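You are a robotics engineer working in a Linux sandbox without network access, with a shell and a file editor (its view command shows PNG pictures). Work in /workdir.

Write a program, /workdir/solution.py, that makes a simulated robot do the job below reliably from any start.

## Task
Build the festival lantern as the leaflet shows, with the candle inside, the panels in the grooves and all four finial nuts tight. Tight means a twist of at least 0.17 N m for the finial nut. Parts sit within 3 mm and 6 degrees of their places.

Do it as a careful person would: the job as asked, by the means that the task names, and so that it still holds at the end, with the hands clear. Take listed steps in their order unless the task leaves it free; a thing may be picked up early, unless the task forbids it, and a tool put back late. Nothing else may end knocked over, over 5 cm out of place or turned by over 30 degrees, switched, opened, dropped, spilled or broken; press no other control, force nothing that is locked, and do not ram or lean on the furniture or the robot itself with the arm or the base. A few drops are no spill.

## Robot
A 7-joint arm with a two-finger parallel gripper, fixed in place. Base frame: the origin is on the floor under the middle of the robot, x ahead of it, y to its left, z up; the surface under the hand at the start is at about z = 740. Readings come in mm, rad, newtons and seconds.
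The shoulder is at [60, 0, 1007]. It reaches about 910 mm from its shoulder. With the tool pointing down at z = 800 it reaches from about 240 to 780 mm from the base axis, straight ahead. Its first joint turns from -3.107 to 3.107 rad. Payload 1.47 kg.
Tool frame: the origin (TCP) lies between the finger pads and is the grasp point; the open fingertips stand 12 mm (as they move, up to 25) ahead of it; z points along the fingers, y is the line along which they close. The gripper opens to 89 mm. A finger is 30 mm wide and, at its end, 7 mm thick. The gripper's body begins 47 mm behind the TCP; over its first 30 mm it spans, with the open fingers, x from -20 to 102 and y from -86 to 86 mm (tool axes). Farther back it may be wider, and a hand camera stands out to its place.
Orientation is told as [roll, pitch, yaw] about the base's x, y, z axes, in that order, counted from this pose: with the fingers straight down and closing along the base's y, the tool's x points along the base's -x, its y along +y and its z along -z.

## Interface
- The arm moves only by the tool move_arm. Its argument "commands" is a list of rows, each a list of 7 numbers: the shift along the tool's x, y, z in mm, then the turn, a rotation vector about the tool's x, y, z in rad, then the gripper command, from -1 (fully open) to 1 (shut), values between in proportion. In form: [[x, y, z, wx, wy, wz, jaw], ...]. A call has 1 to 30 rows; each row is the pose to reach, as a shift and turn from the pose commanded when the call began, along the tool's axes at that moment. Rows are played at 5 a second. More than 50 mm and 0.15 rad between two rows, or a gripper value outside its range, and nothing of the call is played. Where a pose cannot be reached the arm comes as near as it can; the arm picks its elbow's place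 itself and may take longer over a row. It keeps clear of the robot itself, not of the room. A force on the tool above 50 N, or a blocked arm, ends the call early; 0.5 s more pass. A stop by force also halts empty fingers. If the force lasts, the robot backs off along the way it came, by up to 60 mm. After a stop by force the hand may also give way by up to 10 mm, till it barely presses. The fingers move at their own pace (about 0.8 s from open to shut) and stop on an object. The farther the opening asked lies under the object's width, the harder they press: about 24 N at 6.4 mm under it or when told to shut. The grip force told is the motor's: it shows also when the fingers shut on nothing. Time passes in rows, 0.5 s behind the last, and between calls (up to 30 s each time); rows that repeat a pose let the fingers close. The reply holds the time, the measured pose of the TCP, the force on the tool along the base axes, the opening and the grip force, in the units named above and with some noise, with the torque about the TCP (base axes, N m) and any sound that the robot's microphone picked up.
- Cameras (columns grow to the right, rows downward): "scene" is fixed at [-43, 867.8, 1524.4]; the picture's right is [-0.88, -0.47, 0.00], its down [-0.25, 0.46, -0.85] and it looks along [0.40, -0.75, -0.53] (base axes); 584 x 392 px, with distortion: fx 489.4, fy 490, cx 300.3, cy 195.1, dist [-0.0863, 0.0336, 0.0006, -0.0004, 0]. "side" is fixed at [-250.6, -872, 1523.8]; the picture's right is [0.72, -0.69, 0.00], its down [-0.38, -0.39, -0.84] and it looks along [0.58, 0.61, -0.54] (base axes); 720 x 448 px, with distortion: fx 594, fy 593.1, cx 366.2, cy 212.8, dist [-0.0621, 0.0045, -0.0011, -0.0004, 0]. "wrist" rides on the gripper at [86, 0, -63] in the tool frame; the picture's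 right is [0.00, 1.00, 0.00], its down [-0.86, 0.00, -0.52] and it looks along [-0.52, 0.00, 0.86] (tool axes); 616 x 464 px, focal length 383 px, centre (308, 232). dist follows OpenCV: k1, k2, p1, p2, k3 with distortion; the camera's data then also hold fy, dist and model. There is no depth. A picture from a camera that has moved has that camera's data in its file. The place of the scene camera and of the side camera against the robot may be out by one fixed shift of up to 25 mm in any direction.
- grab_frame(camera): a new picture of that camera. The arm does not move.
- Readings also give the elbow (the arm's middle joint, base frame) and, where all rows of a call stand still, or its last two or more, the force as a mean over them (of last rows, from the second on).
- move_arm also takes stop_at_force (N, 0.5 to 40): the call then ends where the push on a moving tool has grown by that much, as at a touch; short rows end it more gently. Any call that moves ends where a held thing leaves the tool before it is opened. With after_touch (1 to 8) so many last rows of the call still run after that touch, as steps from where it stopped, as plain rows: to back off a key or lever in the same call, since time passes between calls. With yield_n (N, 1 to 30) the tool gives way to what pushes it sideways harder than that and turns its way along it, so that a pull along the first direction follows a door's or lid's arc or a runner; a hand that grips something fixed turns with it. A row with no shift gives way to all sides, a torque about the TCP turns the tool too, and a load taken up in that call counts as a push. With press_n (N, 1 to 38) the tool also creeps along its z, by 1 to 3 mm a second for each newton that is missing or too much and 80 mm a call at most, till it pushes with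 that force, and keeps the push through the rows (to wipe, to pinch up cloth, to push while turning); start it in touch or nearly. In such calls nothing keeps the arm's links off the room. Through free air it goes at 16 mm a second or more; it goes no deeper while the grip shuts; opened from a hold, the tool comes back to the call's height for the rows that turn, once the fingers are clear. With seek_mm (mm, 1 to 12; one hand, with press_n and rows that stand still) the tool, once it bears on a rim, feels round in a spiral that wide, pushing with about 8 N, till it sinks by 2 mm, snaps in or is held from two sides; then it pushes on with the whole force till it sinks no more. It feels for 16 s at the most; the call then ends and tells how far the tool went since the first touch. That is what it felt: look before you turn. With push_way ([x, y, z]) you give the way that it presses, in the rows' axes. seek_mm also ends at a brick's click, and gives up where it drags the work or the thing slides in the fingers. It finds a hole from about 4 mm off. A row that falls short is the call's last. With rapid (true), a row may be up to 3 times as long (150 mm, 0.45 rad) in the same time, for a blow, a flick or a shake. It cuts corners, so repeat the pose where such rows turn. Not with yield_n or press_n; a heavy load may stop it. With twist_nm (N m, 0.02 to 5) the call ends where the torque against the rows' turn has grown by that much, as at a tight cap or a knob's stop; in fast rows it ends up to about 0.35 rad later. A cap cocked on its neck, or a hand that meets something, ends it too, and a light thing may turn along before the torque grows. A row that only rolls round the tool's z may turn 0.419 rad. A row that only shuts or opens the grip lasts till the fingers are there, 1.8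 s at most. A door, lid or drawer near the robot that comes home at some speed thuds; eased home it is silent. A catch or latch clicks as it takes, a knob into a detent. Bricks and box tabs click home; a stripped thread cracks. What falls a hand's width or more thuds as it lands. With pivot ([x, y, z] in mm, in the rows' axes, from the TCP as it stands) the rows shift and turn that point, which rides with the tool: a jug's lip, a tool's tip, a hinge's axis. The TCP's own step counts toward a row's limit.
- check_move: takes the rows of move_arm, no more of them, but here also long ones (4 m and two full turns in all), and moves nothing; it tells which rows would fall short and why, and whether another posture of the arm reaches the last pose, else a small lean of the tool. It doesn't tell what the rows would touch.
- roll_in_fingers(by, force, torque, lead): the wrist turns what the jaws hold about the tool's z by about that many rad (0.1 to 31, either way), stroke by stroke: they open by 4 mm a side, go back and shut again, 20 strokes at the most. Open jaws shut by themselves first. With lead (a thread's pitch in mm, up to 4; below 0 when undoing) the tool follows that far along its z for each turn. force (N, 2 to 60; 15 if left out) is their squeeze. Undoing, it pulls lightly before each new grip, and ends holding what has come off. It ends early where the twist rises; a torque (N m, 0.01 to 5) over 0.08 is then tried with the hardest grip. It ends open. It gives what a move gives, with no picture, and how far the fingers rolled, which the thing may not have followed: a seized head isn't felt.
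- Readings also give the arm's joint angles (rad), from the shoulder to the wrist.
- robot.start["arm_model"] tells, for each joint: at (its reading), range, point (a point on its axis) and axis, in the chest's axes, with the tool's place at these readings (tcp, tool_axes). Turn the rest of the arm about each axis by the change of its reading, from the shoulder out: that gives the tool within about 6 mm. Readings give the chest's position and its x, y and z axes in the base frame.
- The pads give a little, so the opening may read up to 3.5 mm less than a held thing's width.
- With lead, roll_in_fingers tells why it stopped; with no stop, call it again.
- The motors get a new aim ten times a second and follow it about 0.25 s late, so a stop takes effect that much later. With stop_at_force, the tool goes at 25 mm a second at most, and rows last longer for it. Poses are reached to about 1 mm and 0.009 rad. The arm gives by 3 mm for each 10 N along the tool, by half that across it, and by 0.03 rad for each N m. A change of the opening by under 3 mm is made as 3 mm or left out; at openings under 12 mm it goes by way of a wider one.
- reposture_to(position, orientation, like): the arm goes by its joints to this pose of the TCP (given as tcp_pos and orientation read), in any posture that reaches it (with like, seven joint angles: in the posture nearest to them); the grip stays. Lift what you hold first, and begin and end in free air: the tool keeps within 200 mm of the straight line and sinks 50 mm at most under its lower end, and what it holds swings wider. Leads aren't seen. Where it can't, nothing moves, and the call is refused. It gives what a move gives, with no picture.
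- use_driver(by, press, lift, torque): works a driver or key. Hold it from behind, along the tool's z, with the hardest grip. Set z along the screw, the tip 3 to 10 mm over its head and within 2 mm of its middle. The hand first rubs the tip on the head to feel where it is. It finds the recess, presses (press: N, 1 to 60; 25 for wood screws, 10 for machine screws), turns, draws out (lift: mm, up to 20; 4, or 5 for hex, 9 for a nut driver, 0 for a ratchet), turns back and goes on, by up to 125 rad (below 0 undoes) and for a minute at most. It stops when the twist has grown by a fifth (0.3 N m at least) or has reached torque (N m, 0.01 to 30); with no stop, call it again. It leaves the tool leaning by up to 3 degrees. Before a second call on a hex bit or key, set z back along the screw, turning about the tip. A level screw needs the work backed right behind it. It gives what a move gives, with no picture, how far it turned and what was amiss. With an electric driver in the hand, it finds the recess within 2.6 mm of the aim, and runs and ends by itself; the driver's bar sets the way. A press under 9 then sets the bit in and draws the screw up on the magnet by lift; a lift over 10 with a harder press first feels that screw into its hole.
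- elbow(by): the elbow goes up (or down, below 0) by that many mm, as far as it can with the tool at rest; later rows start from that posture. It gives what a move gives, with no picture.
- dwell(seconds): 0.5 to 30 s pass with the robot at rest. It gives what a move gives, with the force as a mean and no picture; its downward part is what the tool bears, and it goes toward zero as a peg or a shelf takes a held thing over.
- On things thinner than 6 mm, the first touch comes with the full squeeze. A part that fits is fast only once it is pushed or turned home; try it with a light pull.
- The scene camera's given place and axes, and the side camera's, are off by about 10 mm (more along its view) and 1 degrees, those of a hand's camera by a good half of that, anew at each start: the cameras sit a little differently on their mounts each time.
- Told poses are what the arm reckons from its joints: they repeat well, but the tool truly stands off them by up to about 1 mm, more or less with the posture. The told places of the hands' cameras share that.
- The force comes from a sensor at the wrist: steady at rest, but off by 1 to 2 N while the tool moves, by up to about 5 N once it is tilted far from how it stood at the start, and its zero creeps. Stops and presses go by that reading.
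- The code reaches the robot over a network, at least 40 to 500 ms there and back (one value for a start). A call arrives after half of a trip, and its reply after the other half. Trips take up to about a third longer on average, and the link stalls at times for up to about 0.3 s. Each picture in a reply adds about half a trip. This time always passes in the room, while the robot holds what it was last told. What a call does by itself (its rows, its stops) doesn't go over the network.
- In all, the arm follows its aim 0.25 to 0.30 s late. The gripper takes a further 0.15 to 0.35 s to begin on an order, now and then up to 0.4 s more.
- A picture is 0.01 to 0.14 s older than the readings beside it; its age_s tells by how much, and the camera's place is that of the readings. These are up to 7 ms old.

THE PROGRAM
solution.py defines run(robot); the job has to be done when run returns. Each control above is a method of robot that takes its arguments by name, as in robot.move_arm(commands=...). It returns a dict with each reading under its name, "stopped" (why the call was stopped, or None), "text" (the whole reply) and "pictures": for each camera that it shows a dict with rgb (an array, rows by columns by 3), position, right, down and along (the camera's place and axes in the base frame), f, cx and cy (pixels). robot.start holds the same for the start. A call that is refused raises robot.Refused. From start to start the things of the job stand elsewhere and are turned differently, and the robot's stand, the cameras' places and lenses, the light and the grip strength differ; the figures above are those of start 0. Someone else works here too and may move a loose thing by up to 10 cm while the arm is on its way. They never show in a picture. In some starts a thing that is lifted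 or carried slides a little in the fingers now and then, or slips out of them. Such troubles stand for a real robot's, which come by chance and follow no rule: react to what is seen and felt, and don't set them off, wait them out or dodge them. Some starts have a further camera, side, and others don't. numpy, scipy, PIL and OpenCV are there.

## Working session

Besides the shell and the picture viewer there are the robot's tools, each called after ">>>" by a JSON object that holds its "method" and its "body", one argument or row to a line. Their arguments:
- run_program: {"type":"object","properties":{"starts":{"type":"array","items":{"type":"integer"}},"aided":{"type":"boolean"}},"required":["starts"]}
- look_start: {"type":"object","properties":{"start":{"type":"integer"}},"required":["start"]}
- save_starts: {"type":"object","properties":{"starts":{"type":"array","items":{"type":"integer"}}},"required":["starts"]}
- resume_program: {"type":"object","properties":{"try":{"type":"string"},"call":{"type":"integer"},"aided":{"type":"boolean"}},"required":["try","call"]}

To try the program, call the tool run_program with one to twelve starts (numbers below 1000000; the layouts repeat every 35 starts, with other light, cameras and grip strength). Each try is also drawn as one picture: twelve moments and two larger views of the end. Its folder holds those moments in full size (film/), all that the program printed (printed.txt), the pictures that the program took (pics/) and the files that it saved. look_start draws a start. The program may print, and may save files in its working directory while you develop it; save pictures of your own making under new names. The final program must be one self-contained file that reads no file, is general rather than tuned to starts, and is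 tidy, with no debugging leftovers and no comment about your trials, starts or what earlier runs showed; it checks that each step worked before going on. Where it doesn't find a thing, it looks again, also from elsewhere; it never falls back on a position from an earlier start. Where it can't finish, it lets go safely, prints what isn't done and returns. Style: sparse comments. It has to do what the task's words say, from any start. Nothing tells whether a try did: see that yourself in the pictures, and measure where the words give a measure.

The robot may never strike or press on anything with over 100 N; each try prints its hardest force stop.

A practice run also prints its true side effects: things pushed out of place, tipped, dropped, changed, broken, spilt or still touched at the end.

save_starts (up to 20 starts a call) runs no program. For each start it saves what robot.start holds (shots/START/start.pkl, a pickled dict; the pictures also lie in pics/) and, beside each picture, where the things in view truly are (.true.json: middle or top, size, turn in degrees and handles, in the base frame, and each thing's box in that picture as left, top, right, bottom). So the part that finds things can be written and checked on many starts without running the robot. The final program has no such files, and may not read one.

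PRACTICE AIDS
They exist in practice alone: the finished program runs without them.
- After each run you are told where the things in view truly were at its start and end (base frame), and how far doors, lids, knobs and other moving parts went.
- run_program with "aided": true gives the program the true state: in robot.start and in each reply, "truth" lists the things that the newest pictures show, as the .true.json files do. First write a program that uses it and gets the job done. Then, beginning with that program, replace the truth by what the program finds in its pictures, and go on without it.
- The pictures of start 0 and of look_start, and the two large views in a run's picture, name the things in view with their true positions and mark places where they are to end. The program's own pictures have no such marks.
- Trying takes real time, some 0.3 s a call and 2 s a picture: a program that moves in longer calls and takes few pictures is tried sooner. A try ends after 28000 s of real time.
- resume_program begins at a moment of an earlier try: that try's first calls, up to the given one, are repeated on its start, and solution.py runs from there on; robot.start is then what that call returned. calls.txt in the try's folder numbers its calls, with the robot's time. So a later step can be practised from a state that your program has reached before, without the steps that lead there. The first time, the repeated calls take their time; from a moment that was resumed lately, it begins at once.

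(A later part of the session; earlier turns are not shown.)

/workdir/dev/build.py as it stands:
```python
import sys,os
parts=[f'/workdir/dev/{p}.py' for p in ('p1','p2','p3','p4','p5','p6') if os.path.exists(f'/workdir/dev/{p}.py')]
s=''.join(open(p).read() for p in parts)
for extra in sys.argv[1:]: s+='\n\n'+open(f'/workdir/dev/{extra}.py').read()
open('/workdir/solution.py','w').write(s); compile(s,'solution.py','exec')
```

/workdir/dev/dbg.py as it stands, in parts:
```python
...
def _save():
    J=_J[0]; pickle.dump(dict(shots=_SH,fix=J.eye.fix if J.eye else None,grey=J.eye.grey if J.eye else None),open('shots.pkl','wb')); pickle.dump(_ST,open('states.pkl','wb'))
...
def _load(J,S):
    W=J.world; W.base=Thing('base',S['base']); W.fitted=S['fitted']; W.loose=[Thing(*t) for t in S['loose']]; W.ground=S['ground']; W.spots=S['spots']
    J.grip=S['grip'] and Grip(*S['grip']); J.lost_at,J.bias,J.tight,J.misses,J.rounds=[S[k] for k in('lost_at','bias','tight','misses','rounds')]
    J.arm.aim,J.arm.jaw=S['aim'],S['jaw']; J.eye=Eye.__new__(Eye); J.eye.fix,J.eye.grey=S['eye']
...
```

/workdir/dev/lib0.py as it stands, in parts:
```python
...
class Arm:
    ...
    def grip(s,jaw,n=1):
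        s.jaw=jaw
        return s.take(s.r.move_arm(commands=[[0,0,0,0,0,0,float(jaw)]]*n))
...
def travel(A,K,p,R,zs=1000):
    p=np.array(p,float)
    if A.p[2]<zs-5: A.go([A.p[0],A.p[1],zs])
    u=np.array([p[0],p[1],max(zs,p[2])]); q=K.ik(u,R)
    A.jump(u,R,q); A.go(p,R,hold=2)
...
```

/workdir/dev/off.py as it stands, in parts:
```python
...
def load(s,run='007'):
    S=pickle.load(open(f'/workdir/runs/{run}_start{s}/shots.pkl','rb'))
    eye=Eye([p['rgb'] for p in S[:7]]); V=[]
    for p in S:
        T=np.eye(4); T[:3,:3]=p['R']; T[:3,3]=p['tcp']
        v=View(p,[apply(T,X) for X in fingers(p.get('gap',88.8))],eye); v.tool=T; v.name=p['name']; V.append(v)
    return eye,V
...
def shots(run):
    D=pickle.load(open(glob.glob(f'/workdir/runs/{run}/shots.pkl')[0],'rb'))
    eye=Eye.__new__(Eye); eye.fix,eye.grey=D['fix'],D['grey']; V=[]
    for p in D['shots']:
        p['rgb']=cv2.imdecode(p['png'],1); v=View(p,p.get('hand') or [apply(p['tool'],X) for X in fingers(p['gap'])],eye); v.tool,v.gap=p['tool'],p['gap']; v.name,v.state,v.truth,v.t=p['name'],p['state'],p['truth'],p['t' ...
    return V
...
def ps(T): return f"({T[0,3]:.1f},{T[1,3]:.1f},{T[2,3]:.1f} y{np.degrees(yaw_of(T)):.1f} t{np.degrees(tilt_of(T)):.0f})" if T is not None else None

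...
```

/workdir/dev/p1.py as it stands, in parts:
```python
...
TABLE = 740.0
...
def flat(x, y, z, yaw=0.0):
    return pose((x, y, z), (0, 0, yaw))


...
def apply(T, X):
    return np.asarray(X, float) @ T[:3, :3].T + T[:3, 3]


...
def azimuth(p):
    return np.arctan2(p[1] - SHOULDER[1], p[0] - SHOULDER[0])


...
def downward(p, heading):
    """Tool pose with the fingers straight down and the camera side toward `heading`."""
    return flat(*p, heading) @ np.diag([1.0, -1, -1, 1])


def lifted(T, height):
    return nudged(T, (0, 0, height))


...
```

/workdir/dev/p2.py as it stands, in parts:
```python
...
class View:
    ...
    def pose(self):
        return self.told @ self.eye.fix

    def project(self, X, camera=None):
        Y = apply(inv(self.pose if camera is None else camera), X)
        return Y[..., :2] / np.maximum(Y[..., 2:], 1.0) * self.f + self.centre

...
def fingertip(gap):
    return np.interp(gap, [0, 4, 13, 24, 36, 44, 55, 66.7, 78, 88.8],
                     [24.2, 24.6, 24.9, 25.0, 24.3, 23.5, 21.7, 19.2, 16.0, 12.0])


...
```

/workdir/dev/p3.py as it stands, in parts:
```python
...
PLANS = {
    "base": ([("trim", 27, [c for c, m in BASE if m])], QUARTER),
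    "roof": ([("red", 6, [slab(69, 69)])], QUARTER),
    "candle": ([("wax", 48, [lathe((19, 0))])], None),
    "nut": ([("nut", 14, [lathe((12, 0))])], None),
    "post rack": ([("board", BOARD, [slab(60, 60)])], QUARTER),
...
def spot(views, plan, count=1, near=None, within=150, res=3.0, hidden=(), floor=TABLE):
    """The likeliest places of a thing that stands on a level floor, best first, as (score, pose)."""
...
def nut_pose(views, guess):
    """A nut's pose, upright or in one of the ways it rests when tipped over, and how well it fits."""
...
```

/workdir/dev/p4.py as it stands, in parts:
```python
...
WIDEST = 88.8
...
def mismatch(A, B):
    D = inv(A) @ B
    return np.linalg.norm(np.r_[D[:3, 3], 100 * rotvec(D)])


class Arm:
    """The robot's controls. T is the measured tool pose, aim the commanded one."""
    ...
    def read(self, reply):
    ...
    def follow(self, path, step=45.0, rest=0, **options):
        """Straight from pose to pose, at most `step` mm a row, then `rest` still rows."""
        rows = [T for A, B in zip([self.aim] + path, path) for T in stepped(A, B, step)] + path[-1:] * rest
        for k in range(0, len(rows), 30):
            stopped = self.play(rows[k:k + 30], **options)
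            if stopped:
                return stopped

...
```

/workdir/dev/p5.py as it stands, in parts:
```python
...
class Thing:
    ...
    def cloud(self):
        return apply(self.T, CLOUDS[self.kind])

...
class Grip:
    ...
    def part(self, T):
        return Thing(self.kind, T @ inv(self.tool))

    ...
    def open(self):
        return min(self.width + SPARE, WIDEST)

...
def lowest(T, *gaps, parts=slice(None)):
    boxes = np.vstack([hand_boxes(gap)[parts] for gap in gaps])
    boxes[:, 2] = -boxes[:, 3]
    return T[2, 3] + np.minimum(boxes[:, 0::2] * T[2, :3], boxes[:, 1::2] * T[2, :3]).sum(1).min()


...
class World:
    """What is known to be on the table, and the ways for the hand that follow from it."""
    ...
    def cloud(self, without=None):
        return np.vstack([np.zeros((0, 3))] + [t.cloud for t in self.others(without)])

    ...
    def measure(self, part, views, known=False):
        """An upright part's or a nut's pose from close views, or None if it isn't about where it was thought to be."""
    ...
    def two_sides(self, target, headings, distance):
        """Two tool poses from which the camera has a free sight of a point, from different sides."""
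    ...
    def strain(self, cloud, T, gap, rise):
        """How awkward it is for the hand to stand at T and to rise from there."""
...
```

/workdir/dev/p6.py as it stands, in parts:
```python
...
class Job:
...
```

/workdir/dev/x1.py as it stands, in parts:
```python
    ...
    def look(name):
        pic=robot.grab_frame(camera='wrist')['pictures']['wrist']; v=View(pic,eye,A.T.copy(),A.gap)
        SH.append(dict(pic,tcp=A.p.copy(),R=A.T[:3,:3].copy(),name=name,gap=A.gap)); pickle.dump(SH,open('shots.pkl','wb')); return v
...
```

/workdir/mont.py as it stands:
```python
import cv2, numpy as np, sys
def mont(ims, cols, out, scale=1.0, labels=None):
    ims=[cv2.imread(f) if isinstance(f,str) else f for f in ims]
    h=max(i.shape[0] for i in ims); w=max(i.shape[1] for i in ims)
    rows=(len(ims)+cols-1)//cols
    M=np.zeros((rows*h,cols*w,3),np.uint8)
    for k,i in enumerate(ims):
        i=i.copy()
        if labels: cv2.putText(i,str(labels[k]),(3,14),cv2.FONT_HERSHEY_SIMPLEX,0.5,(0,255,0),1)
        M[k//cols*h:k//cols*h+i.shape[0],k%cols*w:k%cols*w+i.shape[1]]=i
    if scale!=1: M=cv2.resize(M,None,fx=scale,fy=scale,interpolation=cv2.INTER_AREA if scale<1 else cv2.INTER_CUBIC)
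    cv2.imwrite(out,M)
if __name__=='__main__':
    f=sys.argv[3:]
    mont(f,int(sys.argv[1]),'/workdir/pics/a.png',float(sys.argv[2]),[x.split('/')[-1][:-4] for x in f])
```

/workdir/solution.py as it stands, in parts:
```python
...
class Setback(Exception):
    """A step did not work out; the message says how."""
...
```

```bash
cd /workdir; cat > /tmp/a.py <<'E'
exec(open('/workdir/dev/off.py').read())
ims=[]
for run in ('030_start53','030_start56','022_start5','026_start15'):
    last=None
    try: V=shots(run)
    except Exception as e: print(run,e); continue
    best=None
    for k,v in enumerate(V):
        for q in v.truth or []:
            if q['name']=='finial nut' and q['centre'][2]<745:
                key=(q['centre'],q['tilt'],q['yaw'],q.get('foot_top_z'))
                if key!=last: print(run,k,v.t,key); last=key
    p={'53':(427,134,740),'56':(753,232,740)}.get(run[-2:])
    if p:
        c=[(np.linalg.norm(v.pose[:3,3]-p),v) for v in V[-45:] if (np.abs(v.project(np.array(p,float))-[308,170])<[270,140]).all()]
        for d,v in sorted(c,key=lambda t:t[0])[:3]:
            u=v.project(np.array(p,float)).astype(int); ims.append(cv2.resize(v.rgb[u[1]-30:u[1]+30,u[0]-30:u[0]+30,::-1],None,fx=4,fy=4))
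mont(ims,3,'/tmp/m.png')
E
timeout 570 python3 /tmp/a.py
```

```text
030_start53 56 614.7 ([426.0, 137.0, 730.0], 180, -118.0, [718.0, 742.0])
030_start53 65 646.6 ([425.0, 137.0, 730.0], 180, -118.0, [718.0, 742.0])
030_start53 67 663.2 ([427.0, 136.0, 730.0], 180, -118.0, [718.0, 742.0])
030_start53 69 676.3 ([426.0, 135.0, 730.0], 180, -118.0, [718.0, 742.0])
030_start53 70 689.7 ([425.0, 135.0, 730.0], 180, -118.0, [718.0, 742.0])
030_start53 73 721.9 ([425.0, 135.0, 730.0], 180, -119.0, [718.0, 742.0])
030_start53 74 741.2 ([426.0, 135.0, 730.0], 180, -119.0, [718.0, 742.0])
030_start53 77 777.0 ([426.0, 136.0, 730.0], 180, -119.0, [718.0, 742.0])
030_start53 80 809.8 ([427.0, 136.0, 730.0], 180, -119.0, [718.0, 742.0])
030_start53 93 863.7 ([426.0, 136.0, 730.0], 180, -119.0, [718.0, 742.0])
030_start53 94 867.6 ([427.0, 136.0, 730.0], 180, -119.0, [718.0, 742.0])
030_start53 97 879.8 ([426.0, 136.0, 730.0], 180, -119.0, [718.0, 742.0])
030_start53 98 883.4 ([427.0, 136.0, 730.0], 180, -119.0, [718.0, 742.0])
030_start53 101 905.4 ([427.0, 135.0, 730.0], 180, -119.0, [718.0, 742.0])
030_start53 105 921.0 ([426.0, 135.0, 730.0], 180, -119.0, [718.0, 742.0])
030_start53 106 925.0 ([427.0, 135.0, 730.0], 180, -119.0, [718.0, 742.0])
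030_start53 107 928.9 ([427.0, 136.0, 730.0], 180, -119.0, [718.0, 742.0])
030_start53 108 932.9 ([427.0, 135.0, 730.0], 180, -119.0, [718.0, 742.0])
030_start53 109 936.5 ([426.0, 135.0, 730.0], 180, -119.0, [718.0, 742.0])
030_start53 110 940.1 ([426.0, 136.0, 730.0], 180, -119.0, [718.0, 742.0])
030_start53 111 947.2 ([426.0, 135.0, 730.0], 180, -119.0, [718.0, 742.0])
030_start53 112 958.2 ([427.0, 135.0, 730.0], 180, -119.0, [718.0, 742.0])
030_start53 114 964.5 ([427.0, 134.0, 730.0], 180, -119.0, [718.0, 742.0])
030_start53 116 970.9 ([428.0, 134.0, 730.0], 180, -119.0, [718.0, 742.0])
030_start53 117 974.8 ([427.0, 134.0, 730.0], 180, -119.0, [718.0, 742.0])
030_start53 120 986.0 ([428.0, 134.0, 730.0], 180, -119.0, [718.0, 742.0])
030_start56 87 830.5 ([754.0, 232.0, 730.0], 180, -3.0, [718.0, 742.0])
030_start56 93 852.8 ([755.0, 232.0, 730.0], 180, -3.0, [718.0, 742.0])
030_start56 94 858.7 ([754.0, 232.0, 730.0], 180, -3.0, [718.0, 742.0])
030_start56 95 862.7 ([754.0, 233.0, 730.0], 180, -3.0, [718.0, 742.0])
030_start56 100 889.8 ([754.0, 232.0, 730.0], 180, -3.0, [718.0, 742.0])
030_start56 103 900.9 ([754.0, 233.0, 730.0], 180, -3.0, [718.0, 742.0])
030_start56 104 905.2 ([754.0, 232.0, 730.0], 180, -3.0, [718.0, 742.0])
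030_start56 106 914.7 ([754.0, 233.0, 730.0], 180, -3.0, [718.0, 742.0])
030_start56 107 918.6 ([753.0, 233.0, 730.0], 180, -3.0, [718.0, 742.0])
030_start56 118 974.4 ([752.0, 233.0, 730.0], 180, -3.0, [718.0, 742.0])
030_start56 119 981.8 ([752.0, 232.0, 730.0], 180, -3.0, [718.0, 742.0])
030_start56 121 997.3 ([753.0, 232.0, 730.0], 180, -3.0, [718.0, 742.0])
030_start56 123 1004.1 ([753.0, 231.0, 730.0], 180, -3.0, [718.0, 742.0])
030_start56 124 1006.8 ([753.0, 232.0, 730.0], 180, -3.0, [718.0, 742.0])
030_start56 125 1011.0 ([753.0, 231.0, 730.0], 180, -3.0, [718.0, 742.0])
030_start56 127 1017.7 ([753.0, 232.0, 730.0], 180, -3.0, [718.0, 742.0])
030_start56 129 1025.6 ([753.0, 232.0, 730.0], 180, -4.0, [718.0, 742.0])
022_start5 list index out of range
026_start15 list index out of range
```

View /tmp/m.png

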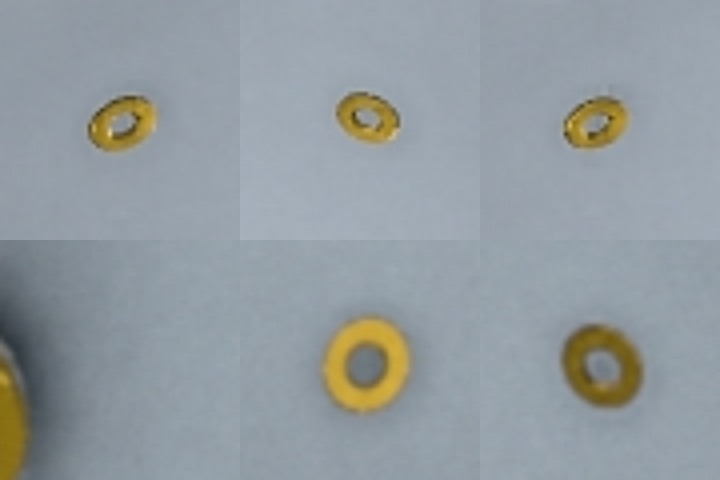

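```bash
cd /workdir; cat > dev/x11.py <<'E'
import pickle
np.set_printoptions(precision=2,suppress=True,linewidth=170)
def run(robot):
    s0=pickle.load(open('/workdir/shots/18/start.pkl','rb'))
    for k in ('arm_model','chest position'): robot.start.setdefault(k,s0[k])
    A=Arm(robot); A.jaw=1-2*39/WIDEST
    def st(t): print(t,A.p,A.force,A.gap,A.reply['finger_force'],(A.reply['stopped'] or '')[:50],A.reply.get('sound',''))
    def nuts(cam='wrist'):
        r=robot.grab_frame(camera=cam); n=[(q['centre'],q['tilt']) for q in r.get('truth',[]) if q['name']=='finial nut' and q['centre'][0]<530 and q['centre'][2]<850]; print(n); return n
    A.follow([downward((426,137,850),0.3)],step=20); n=nuts()
    x,y,_=n[0][0]
    A.open(22); T=downward((x,y,TABLE+fingertip(14)),0.3)
    A.follow([lifted(T,8)],step=15); A.follow([lifted(T,-4)],step=1,stop_at_force=3); st('touch')
    A.follow([A.aim],rest=2); st('rest')
    A.open(0); st('shut')
    for k in range(9):
        A.follow([lifted(A.aim,3)],step=1.5,rest=2); st('up')
        if A.gap<5: break
    A.follow([lifted(A.aim,20)],step=5); st('up'); nuts()
E
python3 dev/build.py x11
```

```text
(no output)
```

>>> {"method": "resume_program", "body": {
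  "try": "030_start53",
  "call": 305,
  "aided": true
}}

```text
start 53: the program crashed; ended at 617 s after 2 calls; force stops 1, the hardest at 61 N; side effects: lantern roof is still touched; picture: runs/038_start53/film.png
truly, at the start (base frame, mm): lantern base middle [390.0, 427.0, 810.0], turned 141.0 degrees; electric candle middle [308.0, 213.0, 774.0], turned -118.0 degrees; lantern roof middle [198.0, 661.0, 767.0], turned -160.0 degrees; grooved post middle [98.0, 517.0, 802.0], turned -32.0 degrees; grooved post middle [157.0, 480.0, 802.0], turned 58.0 degrees; grooved post middle [61.0, 458.0, 802.0], turned 148.0 degrees; grooved post middle [121.0, 421.0, 802.0], turned -122.0 degrees; lantern panel middle [499.0, 283.0, 799.0], turned -55.0 degrees; lantern panel middle [540.0, 311.0, 799.0], turned -55.0 degrees; lantern panel middle [581.0, 340.0, 799.0], turned -55.0 degrees; lantern panel middle [622.0, 368.0, 799.0], turned -55.0 degrees; finial nut middle [385.0, 125.0, 752.0], turned -28.0 degrees; finial nut middle [741.0, 235.0, 752.0], turned 62.0 degrees; finial nut middle [540.0, 461.0, 752.0], turned -44.0 degrees; finial nut middle [660.0, 260.0, 752.0], turned -10.0 degrees; post holder middle [109.0, 469.0, 755.0], turned -32.0 degrees
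truly, at the end (base frame, mm): lantern base middle [389.0, 426.0, 810.0], turned 141.0 degrees; lantern roof middle [389.0, 426.0, 889.0], turned 141.0 degrees; grooved post middle [322.0, 419.0, 812.0], turned -39.0 degrees; grooved post middle [397.0, 359.0, 812.0], turned 52.0 degrees; grooved post middle [457.0, 434.0, 812.0], turned 141.0 degrees; lantern panel middle [360.0, 389.0, 814.0], turned 141.0 degrees; lantern panel middle [427.0, 397.0, 814.0], turned 51.0 degrees; finial nut middle [382.0, 494.0, 886.0], turned 16.0 degrees; finial nut middle [741.0, 235.0, 752.0], turned 62.0 degrees; finial nut middle [540.0, 461.0, 752.0], turned -44.0 degrees; finial nut middle [660.0, 260.0, 752.0], turned -10.0 degrees; panel holder middle [558.0, 325.0, 753.0], turned -56.0 degrees; finial holder middle [594.0, 156.0, 750.0], turned -45.0 degrees; leaflet middle [591.0, 631.0, 873.0], turned -50.0 degrees; post holder middle [109.0, 469.0, 755.0], turned -32.0 degrees
[]
Traceback (most recent call last):
  File "solution.py", line 1842, in run
    x,y,_=n[0][0]
          ~^^^
IndexError: list index out of range
```

```bash
cd /workdir; cat > dev/x11.py <<'E'
def run(robot):
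    S=pickle.load(open('/workdir/runs/030_start56/states.pkl','rb'))[409]
    s0=pickle.load(open('/workdir/shots/21/start.pkl','rb'))
    for k in ('arm_model','chest position'): robot.start.setdefault(k,s0[k])
    J=Job(robot); A=J.arm; print(A.p, S['aim'][:3,3])
    if mismatch(A.T,S['aim'])>5: return
    _load(J,S); W=J.world
    def st(t): print(t,A.p,A.force,A.gap,A.reply['finger_force'],(A.reply['stopped'] or '')[:50],A.reply.get('sound',''))
    def nuts(cam='wrist'):
        J.look(); n=[(q['centre'],q['tilt']) for q in _SH[-1]['truth'] if q['name']=='finial nut' and q['centre'][2]<850]; print(n); return n
    p=np.array([754,232,TABLE])
    for T in W.two_sides(p,azimuth(p)+np.arange(-3,4)*np.pi/4,125): J.travel(T); n=nuts()
    p[:2]=n[0][0][:2]; cloud=W.cloud()
    for pitch in (0,.08,-.08,.16,-.16,.25,-.25):
        C=[downward(p,azimuth(p)+k*np.pi/6)@pose(w=(0,pitch,0))@pose((10*np.sign(pitch),0,-fingertip(14))) for k in range(-5,6)]
        T=min(C,key=lambda T:W.strain(cloud,T,24,45))
        if W.strain(cloud,T,24,45)<9: break
    print(pitch,lowest(T,14))
    J.travel(lifted(T,12),24)
    A.follow([lifted(T,-4)],step=1,stop_at_force=3); st('touch')
    A.follow([A.aim],rest=2); st('rest')
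    A.open(0); st('shut')
    for k in range(9):
        A.follow([lifted(A.aim,3)],step=1.5,rest=2); st('up')
        if A.gap<5: break
    A.follow([lifted(A.aim,15)],step=5); st('up'); nuts(); _save()
E
python3 dev/build.py dbg x11
```

```text
(no output)
```

>>> {"method": "resume_program", "body": {
  "try": "030_start56",
  "call": 409,
  "aided": true
}}

```text
start 56: the program ran to its end; ended at 857 s after 19 calls; force stops 1, the hardest at 910 N; side effects: none; picture: runs/039_start56/film.png
truly, at the start (base frame, mm): lantern base middle [400.0, 372.0, 810.0], turned -172.0 degrees; electric candle middle [244.0, 297.0, 774.0], turned 90.0 degrees; lantern roof middle [269.0, 601.0, 767.0], turned -125.0 degrees; grooved post middle [123.0, 493.0, 802.0], turned -12.0 degrees; grooved post middle [192.0, 479.0, 802.0], turned 78.0 degrees; grooved post middle [109.0, 425.0, 802.0], turned 168.0 degrees; grooved post middle [178.0, 410.0, 802.0], turned -102.0 degrees; lantern panel middle [456.0, 194.0, 799.0], turned -56.0 degrees; lantern panel middle [498.0, 222.0, 799.0], turned -56.0 degrees; lantern panel middle [539.0, 250.0, 799.0], turned -56.0 degrees; lantern panel middle [581.0, 278.0, 799.0], turned -56.0 degrees; finial nut middle [614.0, 370.0, 752.0], turned 61.0 degrees; finial nut middle [706.0, 286.0, 752.0], turned 102.0 degrees; finial nut middle [687.0, 238.0, 752.0], turned 160.0 degrees; finial nut middle [744.0, 255.0, 752.0], turned 45.0 degrees; post holder middle [150.0, 452.0, 755.0], turned -12.0 degrees
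truly, at the end (base frame, mm): lantern base middle [400.0, 372.0, 810.0], turned -172.0 degrees; electric candle middle [400.0, 372.0, 796.0], turned 37.0 degrees; lantern roof middle [399.0, 371.0, 889.0], turned -172.0 degrees; grooved post middle [346.0, 413.0, 812.0], turned -82.0 degrees; grooved post middle [359.0, 318.0, 812.0], turned 8.0 degrees; grooved post middle [454.0, 331.0, 812.0], turned 98.0 degrees; grooved post middle [441.0, 426.0, 812.0], turned -173.0 degrees; lantern panel middle [393.0, 419.0, 814.0], turned 8.0 degrees; lantern panel middle [407.0, 325.0, 814.0], turned 8.0 degrees; lantern panel middle [353.0, 366.0, 814.0], turned 98.0 degrees; finial nut middle [441.0, 426.0, 886.0], turned 128.0 degrees; finial nut middle [454.0, 331.0, 886.0], turned 126.0 degrees; finial nut middle [359.0, 318.0, 886.0], turned 155.0 degrees; finial nut middle [969.0, 442.0, 752.0], turned 122.0 degrees; finial holder middle [629.0, 120.0, 750.0], turned -45.0 degrees; panel holder middle [502.0, 214.0, 753.0], turned -50.0 degrees
[719.1 312.6 831.7] [719.2 312.3 831.6]
[([754.0, 232.0, 730.0], 180)]
[([754.0, 232.0, 730.0], 180)]
0.16 739.2034089669287
touch [760.  234.5 767.2] [0.9 0.4 1.8] 23.5 0.1 stopped in row 14: the force on the tool changed b 
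rest [760.1 234.5 767.3] [1.1 0.6 1.3] 23.5 0.1  
shut [755.6 233.4 766.6] [2.4 0.9 0.6] 10.5 0.0 stopped in row 1: the force on the tool passed its 
up [759.  234.2 770.5] [1.3 0.3 1.1] 0.0 22.7  
up [757.9 234.1 784.9] [1.4 0.5 1.1] 0.0 23.2  
[([971.0, 440.0, 752.0], 90)]
```

```bash
cd /workdir; cat > /tmp/a.py <<'E'
exec(open('/workdir/dev/off.py').read())
for run,p,ends in (('030_start53',(426,136),(67,90,101,112,123)),('030_start56',(753,232),(98,109,120,131))):
    A=shots(run)
    print(run,[round(spot(A[e-11:e],PLANS['nut'],near=flat(*p,TABLE),within=30)[0][0],2) for e in ends])
V=shots('039_start56')[:2]
W=World(None); part=Thing('nut',flat(754,232,TABLE))
print(spot(V,PLANS['nut'],near=part.T,within=30,res=1.5)[0][0], ps(W.measure(part,V)), nut_pose(V,part.T)[1], ps(nut_pose(V,part.T)[0]))
# close-view scores of ordinary nuts
out=[]
for run in ('030_start53','030_start56','029_start45','028_start36','028_start37','028_start48','029_start69'):
    A=shots(run)
    for a,b in zip(A,A[1:]):
        if a.name==b.name=='examine' and len(a.state['fitted']['roof']):
            c=apply(b.tool,(0,0,125)); q=min((q for q in b.truth if q['name']=='finial nut'),key=lambda q:np.linalg.norm(q['centre']-c))
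            out.append((round(float(spot([a,b],PLANS['nut'],near=pose(q['centre']),within=30,res=1.5)[0][0]),2),q['tilt']))
print(sorted(out))
E
timeout 570 python3 /tmp/a.py
cat > dev/x10.py <<'E'
import pickle
np.set_printoptions(precision=2,suppress=True,linewidth=170)
def run(robot):
    s0=pickle.load(open('/workdir/shots/18/start.pkl','rb'))
    for k in ('arm_model','chest position'): robot.start.setdefault(k,s0[k])
    A=Arm(robot); A.jaw=1-2*43/WIDEST
    def st(t): print(t,A.p,A.force,A.gap,A.reply['finger_force'],(A.reply['stopped'] or '')[:50],A.reply.get('sound',''))
    if np.linalg.norm(A.p-[385,125,768])>3: return
    A.open(0); st('shut')
    A.open(A.gap-1.5); st('eased')
    A.follow([lifted(A.aim,10)],step=8,rest=2); st('lifted')
    A.follow([lifted(A.aim,-14)],step=1.5,stop_at_force=6); st('down')
    A.open(40); A.follow([lifted(A.aim,30)],step=8)
E
python3 dev/build.py x10
```

```text
030_start53 [np.float64(0.1), np.float64(0.04), np.float64(0.04), np.float64(0.03), np.float64(0.04)]
030_start56 [np.float64(0.03), np.float64(0.04), np.float64(0.05), np.float64(0.04)]
0.17781022191047668 None 2.7689737323825097 (744.2,235.7,745.1 y60.0 t42)
[(0.71, 90), (0.78, 0), (0.79, 0), (0.8, 0), (0.8, 0), (0.8, 90), (0.8, 138), (0.81, 0), (0.81, 0), (0.81, 0), (0.81, 0), (0.81, 0), (0.82, 0), (0.82, 0), (0.82, 0), (0.82, 0), (0.82, 0), (0.82, 0), (0.82, 138), (0.83, 0), (0.83, 0), (0.83, 0), (0.83, 0), (0.83, 0), (0.83, 0), (0.83, 0), (0.83, 0), (0.84, 0), (0.84, 0), (0.84, 0), (0.84, 0), (0.85, 0), (0.85, 42)]
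```

>>> {"method": "resume_program", "body": {
  "try": "030_start53",
  "call": 301,
  "aided": true
}}

```text
start 53: the program ran to its end; ended at 613 s after 6 calls; force stops 0; side effects: none; picture: runs/040_start53/film.png
truly, at the start (base frame, mm): lantern base middle [390.0, 427.0, 810.0], turned 141.0 degrees; electric candle middle [308.0, 213.0, 774.0], turned -118.0 degrees; lantern roof middle [198.0, 661.0, 767.0], turned -160.0 degrees; grooved post middle [98.0, 517.0, 802.0], turned -32.0 degrees; grooved post middle [157.0, 480.0, 802.0], turned 58.0 degrees; grooved post middle [61.0, 458.0, 802.0], turned 148.0 degrees; grooved post middle [121.0, 421.0, 802.0], turned -122.0 degrees; lantern panel middle [499.0, 283.0, 799.0], turned -55.0 degrees; lantern panel middle [540.0, 311.0, 799.0], turned -55.0 degrees; lantern panel middle [581.0, 340.0, 799.0], turned -55.0 degrees; lantern panel middle [622.0, 368.0, 799.0], turned -55.0 degrees; finial nut middle [385.0, 125.0, 752.0], turned -28.0 degrees; finial nut middle [741.0, 235.0, 752.0], turned 62.0 degrees; finial nut middle [540.0, 461.0, 752.0], turned -44.0 degrees; finial nut middle [660.0, 260.0, 752.0], turned -10.0 degrees; post holder middle [109.0, 469.0, 755.0], turned -32.0 degrees
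truly, at the end (base frame, mm): lantern base middle [390.0, 427.0, 810.0], turned 141.0 degrees; lantern roof middle [390.0, 427.0, 889.0], turned 141.0 degrees; grooved post middle [323.0, 420.0, 812.0], turned -39.0 degrees; grooved post middle [397.0, 359.0, 812.0], turned 50.0 degrees; grooved post middle [458.0, 433.0, 812.0], turned 140.0 degrees; lantern panel middle [360.0, 390.0, 814.0], turned 141.0 degrees; lantern panel middle [427.0, 396.0, 814.0], turned 51.0 degrees; finial nut middle [386.0, 125.0, 752.0], turned -28.0 degrees; finial nut middle [741.0, 235.0, 752.0], turned 62.0 degrees; finial nut middle [540.0, 461.0, 752.0], turned -44.0 degrees; finial nut middle [660.0, 260.0, 752.0], turned -10.0 degrees; finial holder middle [594.0, 156.0, 750.0], turned -45.0 degrees; panel holder middle [558.0, 325.0, 753.0], turned -56.0 degrees; post holder middle [109.0, 469.0, 755.0], turned -32.0 degrees
shut [384.8 125.3 768.3] [-0.6  0.3  0.5] 23.2 28.2  
eased [384.8 125.3 768.3] [-0.6  0.3  0.8] 23.2 16.8  
lifted [385.1 125.5 778.2] [-0.6  0.3  0.1] 23.2 16.6  
down [385.5 125.3 768.3] [-0.8  0.4  1.1] 23.2 16.0 stopped in row 10: the force on the tool changed b
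```

```bash
cd /workdir; cat > /tmp/e.py <<'E'
def sub(p,a,b):
    f=f'/workdir/dev/{p}.py'; s=open(f).read()
    assert s.count(a)==1,(p,a,s.count(a)); open(f,'w').write(s.replace(a,b))
E
cat /tmp/e.py > /tmp/e2.py; cat >> /tmp/e2.py <<'E'
sub('p4','''        self.force = np.array(reply["wrist_force"])
''','''        self.squeeze = reply["finger_force"]
''')
sub('p4','''        self.reply = reply
''','')
sub('p6','''        if grip and abs(self.arm.gap - grip.width) > min(4, grip.width / 2):''','''        if grip and (self.arm.squeeze < 4 or abs(self.arm.gap - grip.width) > min(4, grip.width / 2)):''')
sub('p6','''            raise Setback(f"the fingers didn't get the {part.kind}")
''','''            raise Setback(f"the fingers didn't get the {part.kind}")
        if part.kind == "nut":
            # Eased, the fingers don't snap shut on the dome of a nut that slips.
            arm.open(min(arm.gap - 1.5, grip.width - 2))
''')
sub('dbg','''    if _J[0] and 'fingers rolled' in reply: s.reply=reply; L(''','''    s.reply=reply; s.force=np.array(reply['wrist_force'])
    if _J[0] and 'fingers rolled' in reply: L(''')
E
python3 /tmp/e2.py; python3 dev/build.py; grep -n "\.force\|\.reply" solution.py; awk 'length>120' solution.py; python3 dev/build.py dbg c1
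```

```text
(no output)
```

>>> {"method": "run_program", "body": {
  "starts": [61,62,63,64,65,67],
  "aided": true
}}

```text
start 61: the program ran to its end; ended at 863 s after 407 calls; force stops 0; side effects: none; picture: runs/041_start61/film.png
truly, at the start (base frame, mm): lantern base middle [482.0, -88.0, 810.0], turned 63.0 degrees; electric candle middle [380.0, 322.0, 774.0], turned 47.0 degrees; lantern roof middle [627.0, 163.0, 767.0], turned 7.0 degrees; grooved post middle [397.0, 144.0, 802.0], turned -93.0 degrees; grooved post middle [393.0, 74.0, 802.0], turned -3.0 degrees; grooved post middle [327.0, 148.0, 802.0], turned 87.0 degrees; grooved post middle [323.0, 78.0, 802.0], turned 177.0 degrees; lantern panel middle [505.0, -281.0, 799.0], turned -104.0 degrees; lantern panel middle [553.0, -293.0, 799.0], turned -104.0 degrees; lantern panel middle [602.0, -305.0, 799.0], turned -104.0 degrees; lantern panel middle [650.0, -318.0, 799.0], turned -104.0 degrees; finial nut middle [346.0, -540.0, 752.0], turned 101.0 degrees; finial nut middle [554.0, -505.0, 764.0], turned 126.0 degrees; finial nut middle [404.0, -221.0, 752.0], turned -162.0 degrees; finial nut middle [393.0, -573.0, 752.0], turned 56.0 degrees; finial holder middle [494.0, -505.0, 750.0], turned -67.0 degrees
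truly, at the end (base frame, mm): lantern base middle [482.0, -88.0, 810.0], turned 63.0 degrees; electric candle middle [482.0, -88.0, 796.0], turned -26.0 degrees; lantern roof middle [482.0, -87.0, 889.0], turned -27.0 degrees; grooved post middle [461.0, -23.0, 812.0], turned -117.0 degrees; grooved post middle [417.0, -108.0, 812.0], turned -27.0 degrees; grooved post middle [503.0, -152.0, 812.0], turned 62.0 degrees; grooved post middle [547.0, -67.0, 812.0], turned 153.0 degrees; lantern panel middle [525.0, -110.0, 814.0], turned 63.0 degrees; lantern panel middle [440.0, -66.0, 814.0], turned 63.0 degrees; lantern panel middle [504.0, -46.0, 814.0], turned -27.0 degrees; lantern panel middle [461.0, -130.0, 814.0], turned -28.0 degrees; finial nut middle [417.0, -108.0, 886.0], turned 151.0 degrees; finial nut middle [461.0, -23.0, 886.0], turned 164.0 degrees; finial nut middle [546.0, -67.0, 886.0], turned -116.0 degrees; finial nut middle [502.0, -152.0, 886.0], turned 151.0 degrees; post holder middle [359.0, 111.0, 755.0], turned -93.0 degrees
END {'candle': 1, 'post': 4, 'panel': 4, 'roof': 1, 'nut': 4} tight 4 863s real 880s cpu 45

start 62: the program ran to its end; ended at 707 s after 371 calls; force stops 0; side effects: none; picture: runs/041_start62/film.png
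truly, at the start (base frame, mm): lantern base middle [356.0, 377.0, 810.0], turned -140.0 degrees; electric candle middle [257.0, 745.0, 774.0], turned 40.0 degrees; lantern roof middle [445.0, 638.0, 767.0], turned -131.0 degrees; grooved post middle [270.0, 611.0, 802.0], turned -61.0 degrees; grooved post middle [304.0, 550.0, 802.0], turned 29.0 degrees; grooved post middle [209.0, 577.0, 802.0], turned 119.0 degrees; grooved post middle [243.0, 516.0, 802.0], turned -151.0 degrees; lantern panel middle [559.0, 209.0, 799.0], turned -44.0 degrees; lantern panel middle [594.0, 245.0, 799.0], turned -44.0 degrees; lantern panel middle [629.0, 280.0, 799.0], turned -44.0 degrees; lantern panel middle [664.0, 316.0, 799.0], turned -44.0 degrees; finial nut middle [537.0, 325.0, 752.0], turned -103.0 degrees; finial nut middle [475.0, 293.0, 752.0], turned -30.0 degrees; finial nut middle [460.0, 436.0, 752.0], turned -62.0 degrees; finial nut middle [573.0, 458.0, 752.0], turned 2.0 degrees; post holder middle [257.0, 563.0, 755.0], turned -61.0 degrees
truly, at the end (base frame, mm): lantern base middle [356.0, 377.0, 810.0], turned -140.0 degrees; electric candle middle [356.0, 377.0, 796.0], turned -10.0 degrees; lantern roof middle [356.0, 377.0, 889.0], turned -140.0 degrees; grooved post middle [350.0, 309.0, 812.0], turned 39.0 degrees; grooved post middle [288.0, 382.0, 812.0], turned -50.0 degrees; grooved post middle [424.0, 371.0, 812.0], turned 130.0 degrees; grooved post middle [362.0, 444.0, 812.0], turned -140.0 degrees; lantern panel middle [393.0, 408.0, 814.0], turned 130.0 degrees; lantern panel middle [319.0, 346.0, 814.0], turned 130.0 degrees; lantern panel middle [325.0, 413.0, 814.0], turned 40.0 degrees; lantern panel middle [387.0, 340.0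, 814.0], turned 40.0 degrees; finial nut middle [350.0, 309.0, 886.0], turned -93.0 degrees; finial nut middle [362.0, 444.0, 886.0], turned 114.0 degrees; finial nut middle [424.0, 370.0, 886.0], turned -112.0 degrees; finial nut middle [288.0, 383.0, 886.0], turned -18.0 degrees; post holder middle [257.0, 563.0, 755.0], turned -61.0 degrees
END {'candle': 1, 'post': 4, 'panel': 4, 'roof': 1, 'nut': 4} tight 4 707s real 734s cpu 41

start 63: the program ran to its end; ended at 889 s after 476 calls; force stops 0; side effects: none; picture: runs/041_start63/film.png
truly, at the start (base frame, mm): lantern base middle [418.0, 416.0, 810.0], turned 120.0 degrees; electric candle middle [179.0, 672.0, 774.0], turned -14.0 degrees; lantern roof middle [403.0, 724.0, 767.0], turned -133.0 degrees; grooved post middle [255.0, 603.0, 802.0], turned -35.0 degrees; grooved post middle [312.0, 563.0, 802.0], turned 55.0 degrees; grooved post middle [215.0, 545.0, 802.0], turned 145.0 degrees; grooved post middle [272.0, 505.0, 802.0], turned -125.0 degrees; lantern panel middle [550.0, 146.0, 799.0], turned -46.0 degrees; lantern panel middle [586.0, 181.0, 799.0], turned -46.0 degrees; lantern panel middle [622.0, 215.0, 799.0], turned -46.0 degrees; lantern panel middle [658.0, 250.0, 799.0], turned -46.0 degrees; finial nut middle [517.0, 96.0, 752.0], turned 111.0 degrees; finial nut middle [416.0, 230.0, 752.0], turned 174.0 degrees; finial nut middle [628.0, 419.0, 752.0], turned -12.0 degrees; finial nut middle [580.0, 48.0, 752.0], turned -17.0 degrees; post holder middle [264.0, 554.0, 755.0], turned -35.0 degrees
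truly, at the end (base frame, mm): lantern base middle [418.0, 416.0, 810.0], turned 120.0 degrees; electric candle middle [418.0, 416.0, 796.0], turned -60.0 degrees; lantern roof middle [418.0, 415.0, 889.0], turned -150.0 degrees; grooved post middle [353.0, 433.0, 812.0], turned -60.0 degrees; grooved post middle [484.0, 398.0, 812.0], turned 120.0 degrees; grooved post middle [400.0, 350.0, 812.0], turned 119.0 degrees; grooved post middle [436.0, 481.0, 812.0], turned -150.0 degrees; lantern panel middle [460.0, 439.0, 814.0], turned 120.0 degrees; lantern panel middle [377.0, 392.0, 814.0], turned 120.0 degrees; lantern panel middle [395.0, 457.0, 814.0], turned 30.0 degrees; lantern panel middle [442.0, 374.0, 814.0], turned 30.0 degrees; finial nut middle [436.0, 481.0, 886.0], turned 124.0 degrees; finial nut middle [400.0, 350.0, 886.0], turned -171.0 degrees; finial nut middle [352.0, 433.0, 886.0], turned -28.0 degrees; finial nut middle [484.0, 398.0, 886.0], turned -2.0 degrees; post holder middle [264.0, 554.0, 755.0], turned -35.0 degrees
Setback: the post has left the fingers
END {'candle': 1, 'post': 4, 'panel': 4, 'roof': 1, 'nut': 4} tight 4 889s real 870s cpu 57

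start 64: the program ran to its end; ended at 777 s after 362 calls; force stops 0; side effects: none; picture: runs/041_start64/film.png
truly, at the start (base frame, mm): lantern base middle [325.0, 330.0, 810.0], turned 60.0 degrees; electric candle middle [413.0, 542.0, 774.0], turned 7.0 degrees; lantern roof middle [309.0, 669.0, 767.0], turned 96.0 degrees; grooved post middle [144.0, 526.0, 802.0], turned -59.0 degrees; grooved post middle [180.0, 466.0, 802.0], turned 31.0 degrees; grooved post middle [84.0, 490.0, 802.0], turned 121.0 degrees; grooved post middle [120.0, 430.0, 802.0], turned -149.0 degrees; lantern panel middle [529.0, 84.0, 799.0], turned -44.0 degrees; lantern panel middle [564.0, 119.0, 799.0], turned -44.0 degrees; lantern panel middle [599.0, 155.0, 799.0], turned -44.0 degrees; lantern panel middle [634.0, 191.0, 799.0], turned -44.0 degrees; finial nut middle [505.0, 236.0, 752.0], turned -12.0 degrees; finial nut middle [740.0, 197.0, 752.0], turned 76.0 degrees; finial nut middle [420.0, 178.0, 752.0], turned -139.0 degrees; finial nut middle [637.0, 359.0, 752.0], turned -24.0 degrees; post holder middle [132.0, 478.0, 755.0], turned -59.0 degrees
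truly, at the end (base frame, mm): lantern base middle [325.0, 330.0, 810.0], turned 60.0 degrees; electric candle middle [325.0, 331.0, 796.0], turned 7.0 degrees; lantern roof middle [324.0, 331.0, 889.0], turned 60.0 degrees; grooved post middle [259.0, 313.0, 812.0], turned -30.0 degrees; grooved post middle [307.0, 396.0, 812.0], turned -120.0 degrees; grooved post middle [342.0, 264.0, 812.0], turned 60.0 degrees; grooved post middle [390.0, 348.0, 812.0], turned 150.0 degrees; lantern panel middle [348.0, 372.0, 814.0], turned -30.0 degrees; lantern panel middle [300.0, 289.0, 814.0], turned -30.0 degrees; lantern panel middle [366.0, 306.0, 814.0], turned 60.0 degrees; lantern panel middle [283.0, 354.0, 814.0], turned 60.0 degrees; finial nut middle [259.0, 312.0, 886.0], turned 2.0 degrees; finial nut middle [342.0, 264.0, 886.0], turned 106.0 degrees; finial nut middle [390.0, 348.0, 886.0], turned -123.0 degrees; finial nut middle [307.0, 396.0, 886.0], turned 51.0 degrees; panel holder middle [579.0, 134.0, 753.0], turned -44.0 degrees
END {'candle': 1, 'post': 4, 'panel': 4, 'roof': 1, 'nut': 4} tight 4 777s real 819s cpu 39

start 65: the program ran to its end; ended at 789 s after 400 calls; force stops 0; side effects: none; picture: runs/041_start65/film.png
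truly, at the start (base frame, mm): lantern base middle [386.0, 309.0, 810.0], turned -60.0 degrees; electric candle middle [532.0, 381.0, 774.0], turned -38.0 degrees; lantern roof middle [310.0, 650.0, 767.0], turned 25.0 degrees; grooved post middle [240.0, 509.0, 802.0], turned -58.0 degrees; grooved post middle [277.0, 450.0, 802.0], turned 32.0 degrees; grooved post middle [180.0, 472.0, 802.0], turned 122.0 degrees; grooved post middle [217.0, 413.0, 802.0], turned -148.0 degrees; lantern panel middle [523.0, 197.0, 799.0], turned -73.0 degrees; lantern panel middle [571.0, 212.0, 799.0], turned -73.0 degrees; lantern panel middle [619.0, 227.0, 799.0], turned -73.0 degrees; lantern panel middle [667.0, 242.0, 799.0], turned -73.0 degrees; finial nut middle [441.0, 170.0, 752.0], turned 102.0 degrees; finial nut middle [392.0, 96.0, 752.0], turned -103.0 degrees; finial nut middle [753.0, 76.0, 764.0], turned 87.0 degrees; finial nut middle [504.0, -9.0, 752.0], turned -137.0 degrees; panel holder middle [596.0, 220.0, 753.0], turned -73.0 degrees
truly, at the end (base frame, mm): lantern base middle [385.0, 309.0, 810.0], turned -59.0 degrees; electric candle middle [385.0, 309.0, 796.0], turned -52.0 degrees; lantern roof middle [386.0, 310.0, 889.0], turned 30.0 degrees; grooved post middle [320.0, 326.0, 812.0], turned -59.0 degrees; grooved post middle [369.0, 244.0, 812.0], turned 30.0 degrees; grooved post middle [451.0, 293.0, 812.0], turned 121.0 degrees; grooved post middle [403.0, 375.0, 812.0], turned -149.0 degrees; lantern panel middle [427.0, 334.0, 814.0], turned -60.0 degrees; lantern panel middle [345.0, 285.0, 814.0], turned -59.0 degrees; lantern panel middle [361.0, 351.0, 814.0], turned -149.0 degrees; lantern panel middle [410.0, 268.0,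 814.0], turned -149.0 degrees; finial nut middle [368.0, 243.0, 886.0], turned 161.0 degrees; finial nut middle [402.0, 375.0, 886.0], turned -72.0 degrees; finial nut middle [320.0, 326.0, 886.0], turned 89.0 degrees; finial nut middle [451.0, 292.0, 886.0], turned -136.0 degrees; post holder middle [228.0, 461.0, 755.0], turned -58.0 degrees
Setback: the nut has moved
END {'candle': 1, 'post': 4, 'panel': 4, 'roof': 1, 'nut': 4} tight 4 788s real 801s cpu 47

start 67: the program ran to its end; ended at 741 s after 426 calls; force stops 0; side effects: lantern post holder tipped; picture: runs/041_start67/film.png
truly, at the start (base frame, mm): lantern base middle [487.0, 320.0, 810.0], turned 86.0 degrees; electric candle middle [327.0, 362.0, 774.0], turned 179.0 degrees; lantern roof middle [377.0, 598.0, 767.0], turned -147.0 degrees; grooved post middle [166.0, 589.0, 802.0], turned -50.0 degrees; grooved post middle [211.0, 536.0, 802.0], turned 40.0 degrees; grooved post middle [112.0, 544.0, 802.0], turned 130.0 degrees; grooved post middle [158.0, 490.0, 802.0], turned -140.0 degrees; lantern panel middle [557.0, 149.0, 799.0], turned -46.0 degrees; lantern panel middle [592.0, 184.0, 799.0], turned -46.0 degrees; lantern panel middle [628.0, 219.0, 799.0], turned -46.0 degrees; lantern panel middle [664.0, 254.0, 799.0], turned -46.0 degrees; finial nut middle [429.0, 165.0, 752.0], turned -92.0 degrees; finial nut middle [788.0, 237.0, 752.0], turned -6.0 degrees; finial nut middle [751.0, 318.0, 752.0], turned 97.0 degrees; finial nut middle [597.0, 460.0, 752.0], turned -89.0 degrees; finial holder middle [700.0, 120.0, 750.0], turned -45.0 degrees
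truly, at the end (base frame, mm): lantern base middle [487.0, 320.0, 810.0], turned 86.0 degrees; electric candle middle [488.0, 320.0, 796.0], turned 116.0 degrees; lantern roof middle [377.0, 598.0, 767.0], turned -147.0 degrees; grooved post middle [253.0, 651.0, 757.0], turned -56.0 degrees; grooved post middle [290.0, 592.0, 760.0], turned -145.0 degrees; grooved post middle [533.0, 269.0, 812.0], turned 86.0 degrees; grooved post middle [539.0, 364.0, 812.0], turned 176.0 degrees; lantern panel middle [557.0, 149.0, 799.0], turned -46.0 degrees; lantern panel middle [592.0, 184.0, 799.0], turned -46.0 degrees; lantern panel middle [628.0, 219.0, 799.0], turned -46.0 degrees; lantern panel middle [664.0, 254.0, 799.0], turned -46.0 degrees; finial nut middle [429.0, 165.0, 752.0], turned -92.0 degrees; finial nut middle [788.0, 237.0, 752.0], turned -6.0 degrees; finial nut middle [751.0, 318.0, 752.0], turned 97.0 degrees; finial nut middle [597.0, 460.0, 752.0], turned -89.0 degrees; panel holder middle [611.0, 203.0, 753.0], turned -46.0 degrees
Setback: the post has left the fingers
Setback: a move was stopped in row 18: the force on the tool changed by as much as was asked; the commanded pose now lies on the row's line, as far along as the tool got
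Setback: the post has moved
Setback: a move was stopped in row 15: the force on the tool changed by as much as was asked; the commanded pose now lies on the row's line, as far along as the tool got
Setback: a move was stopped in row 9: the force on the tool changed by as much as was asked; the commanded pose now lies on the row's line, as far along as the tool got
END {'candle': 1, 'post': 2, 'panel': 0, 'roof': 0, 'nut': 0} tight 0 741s real 648s cpu 79
```

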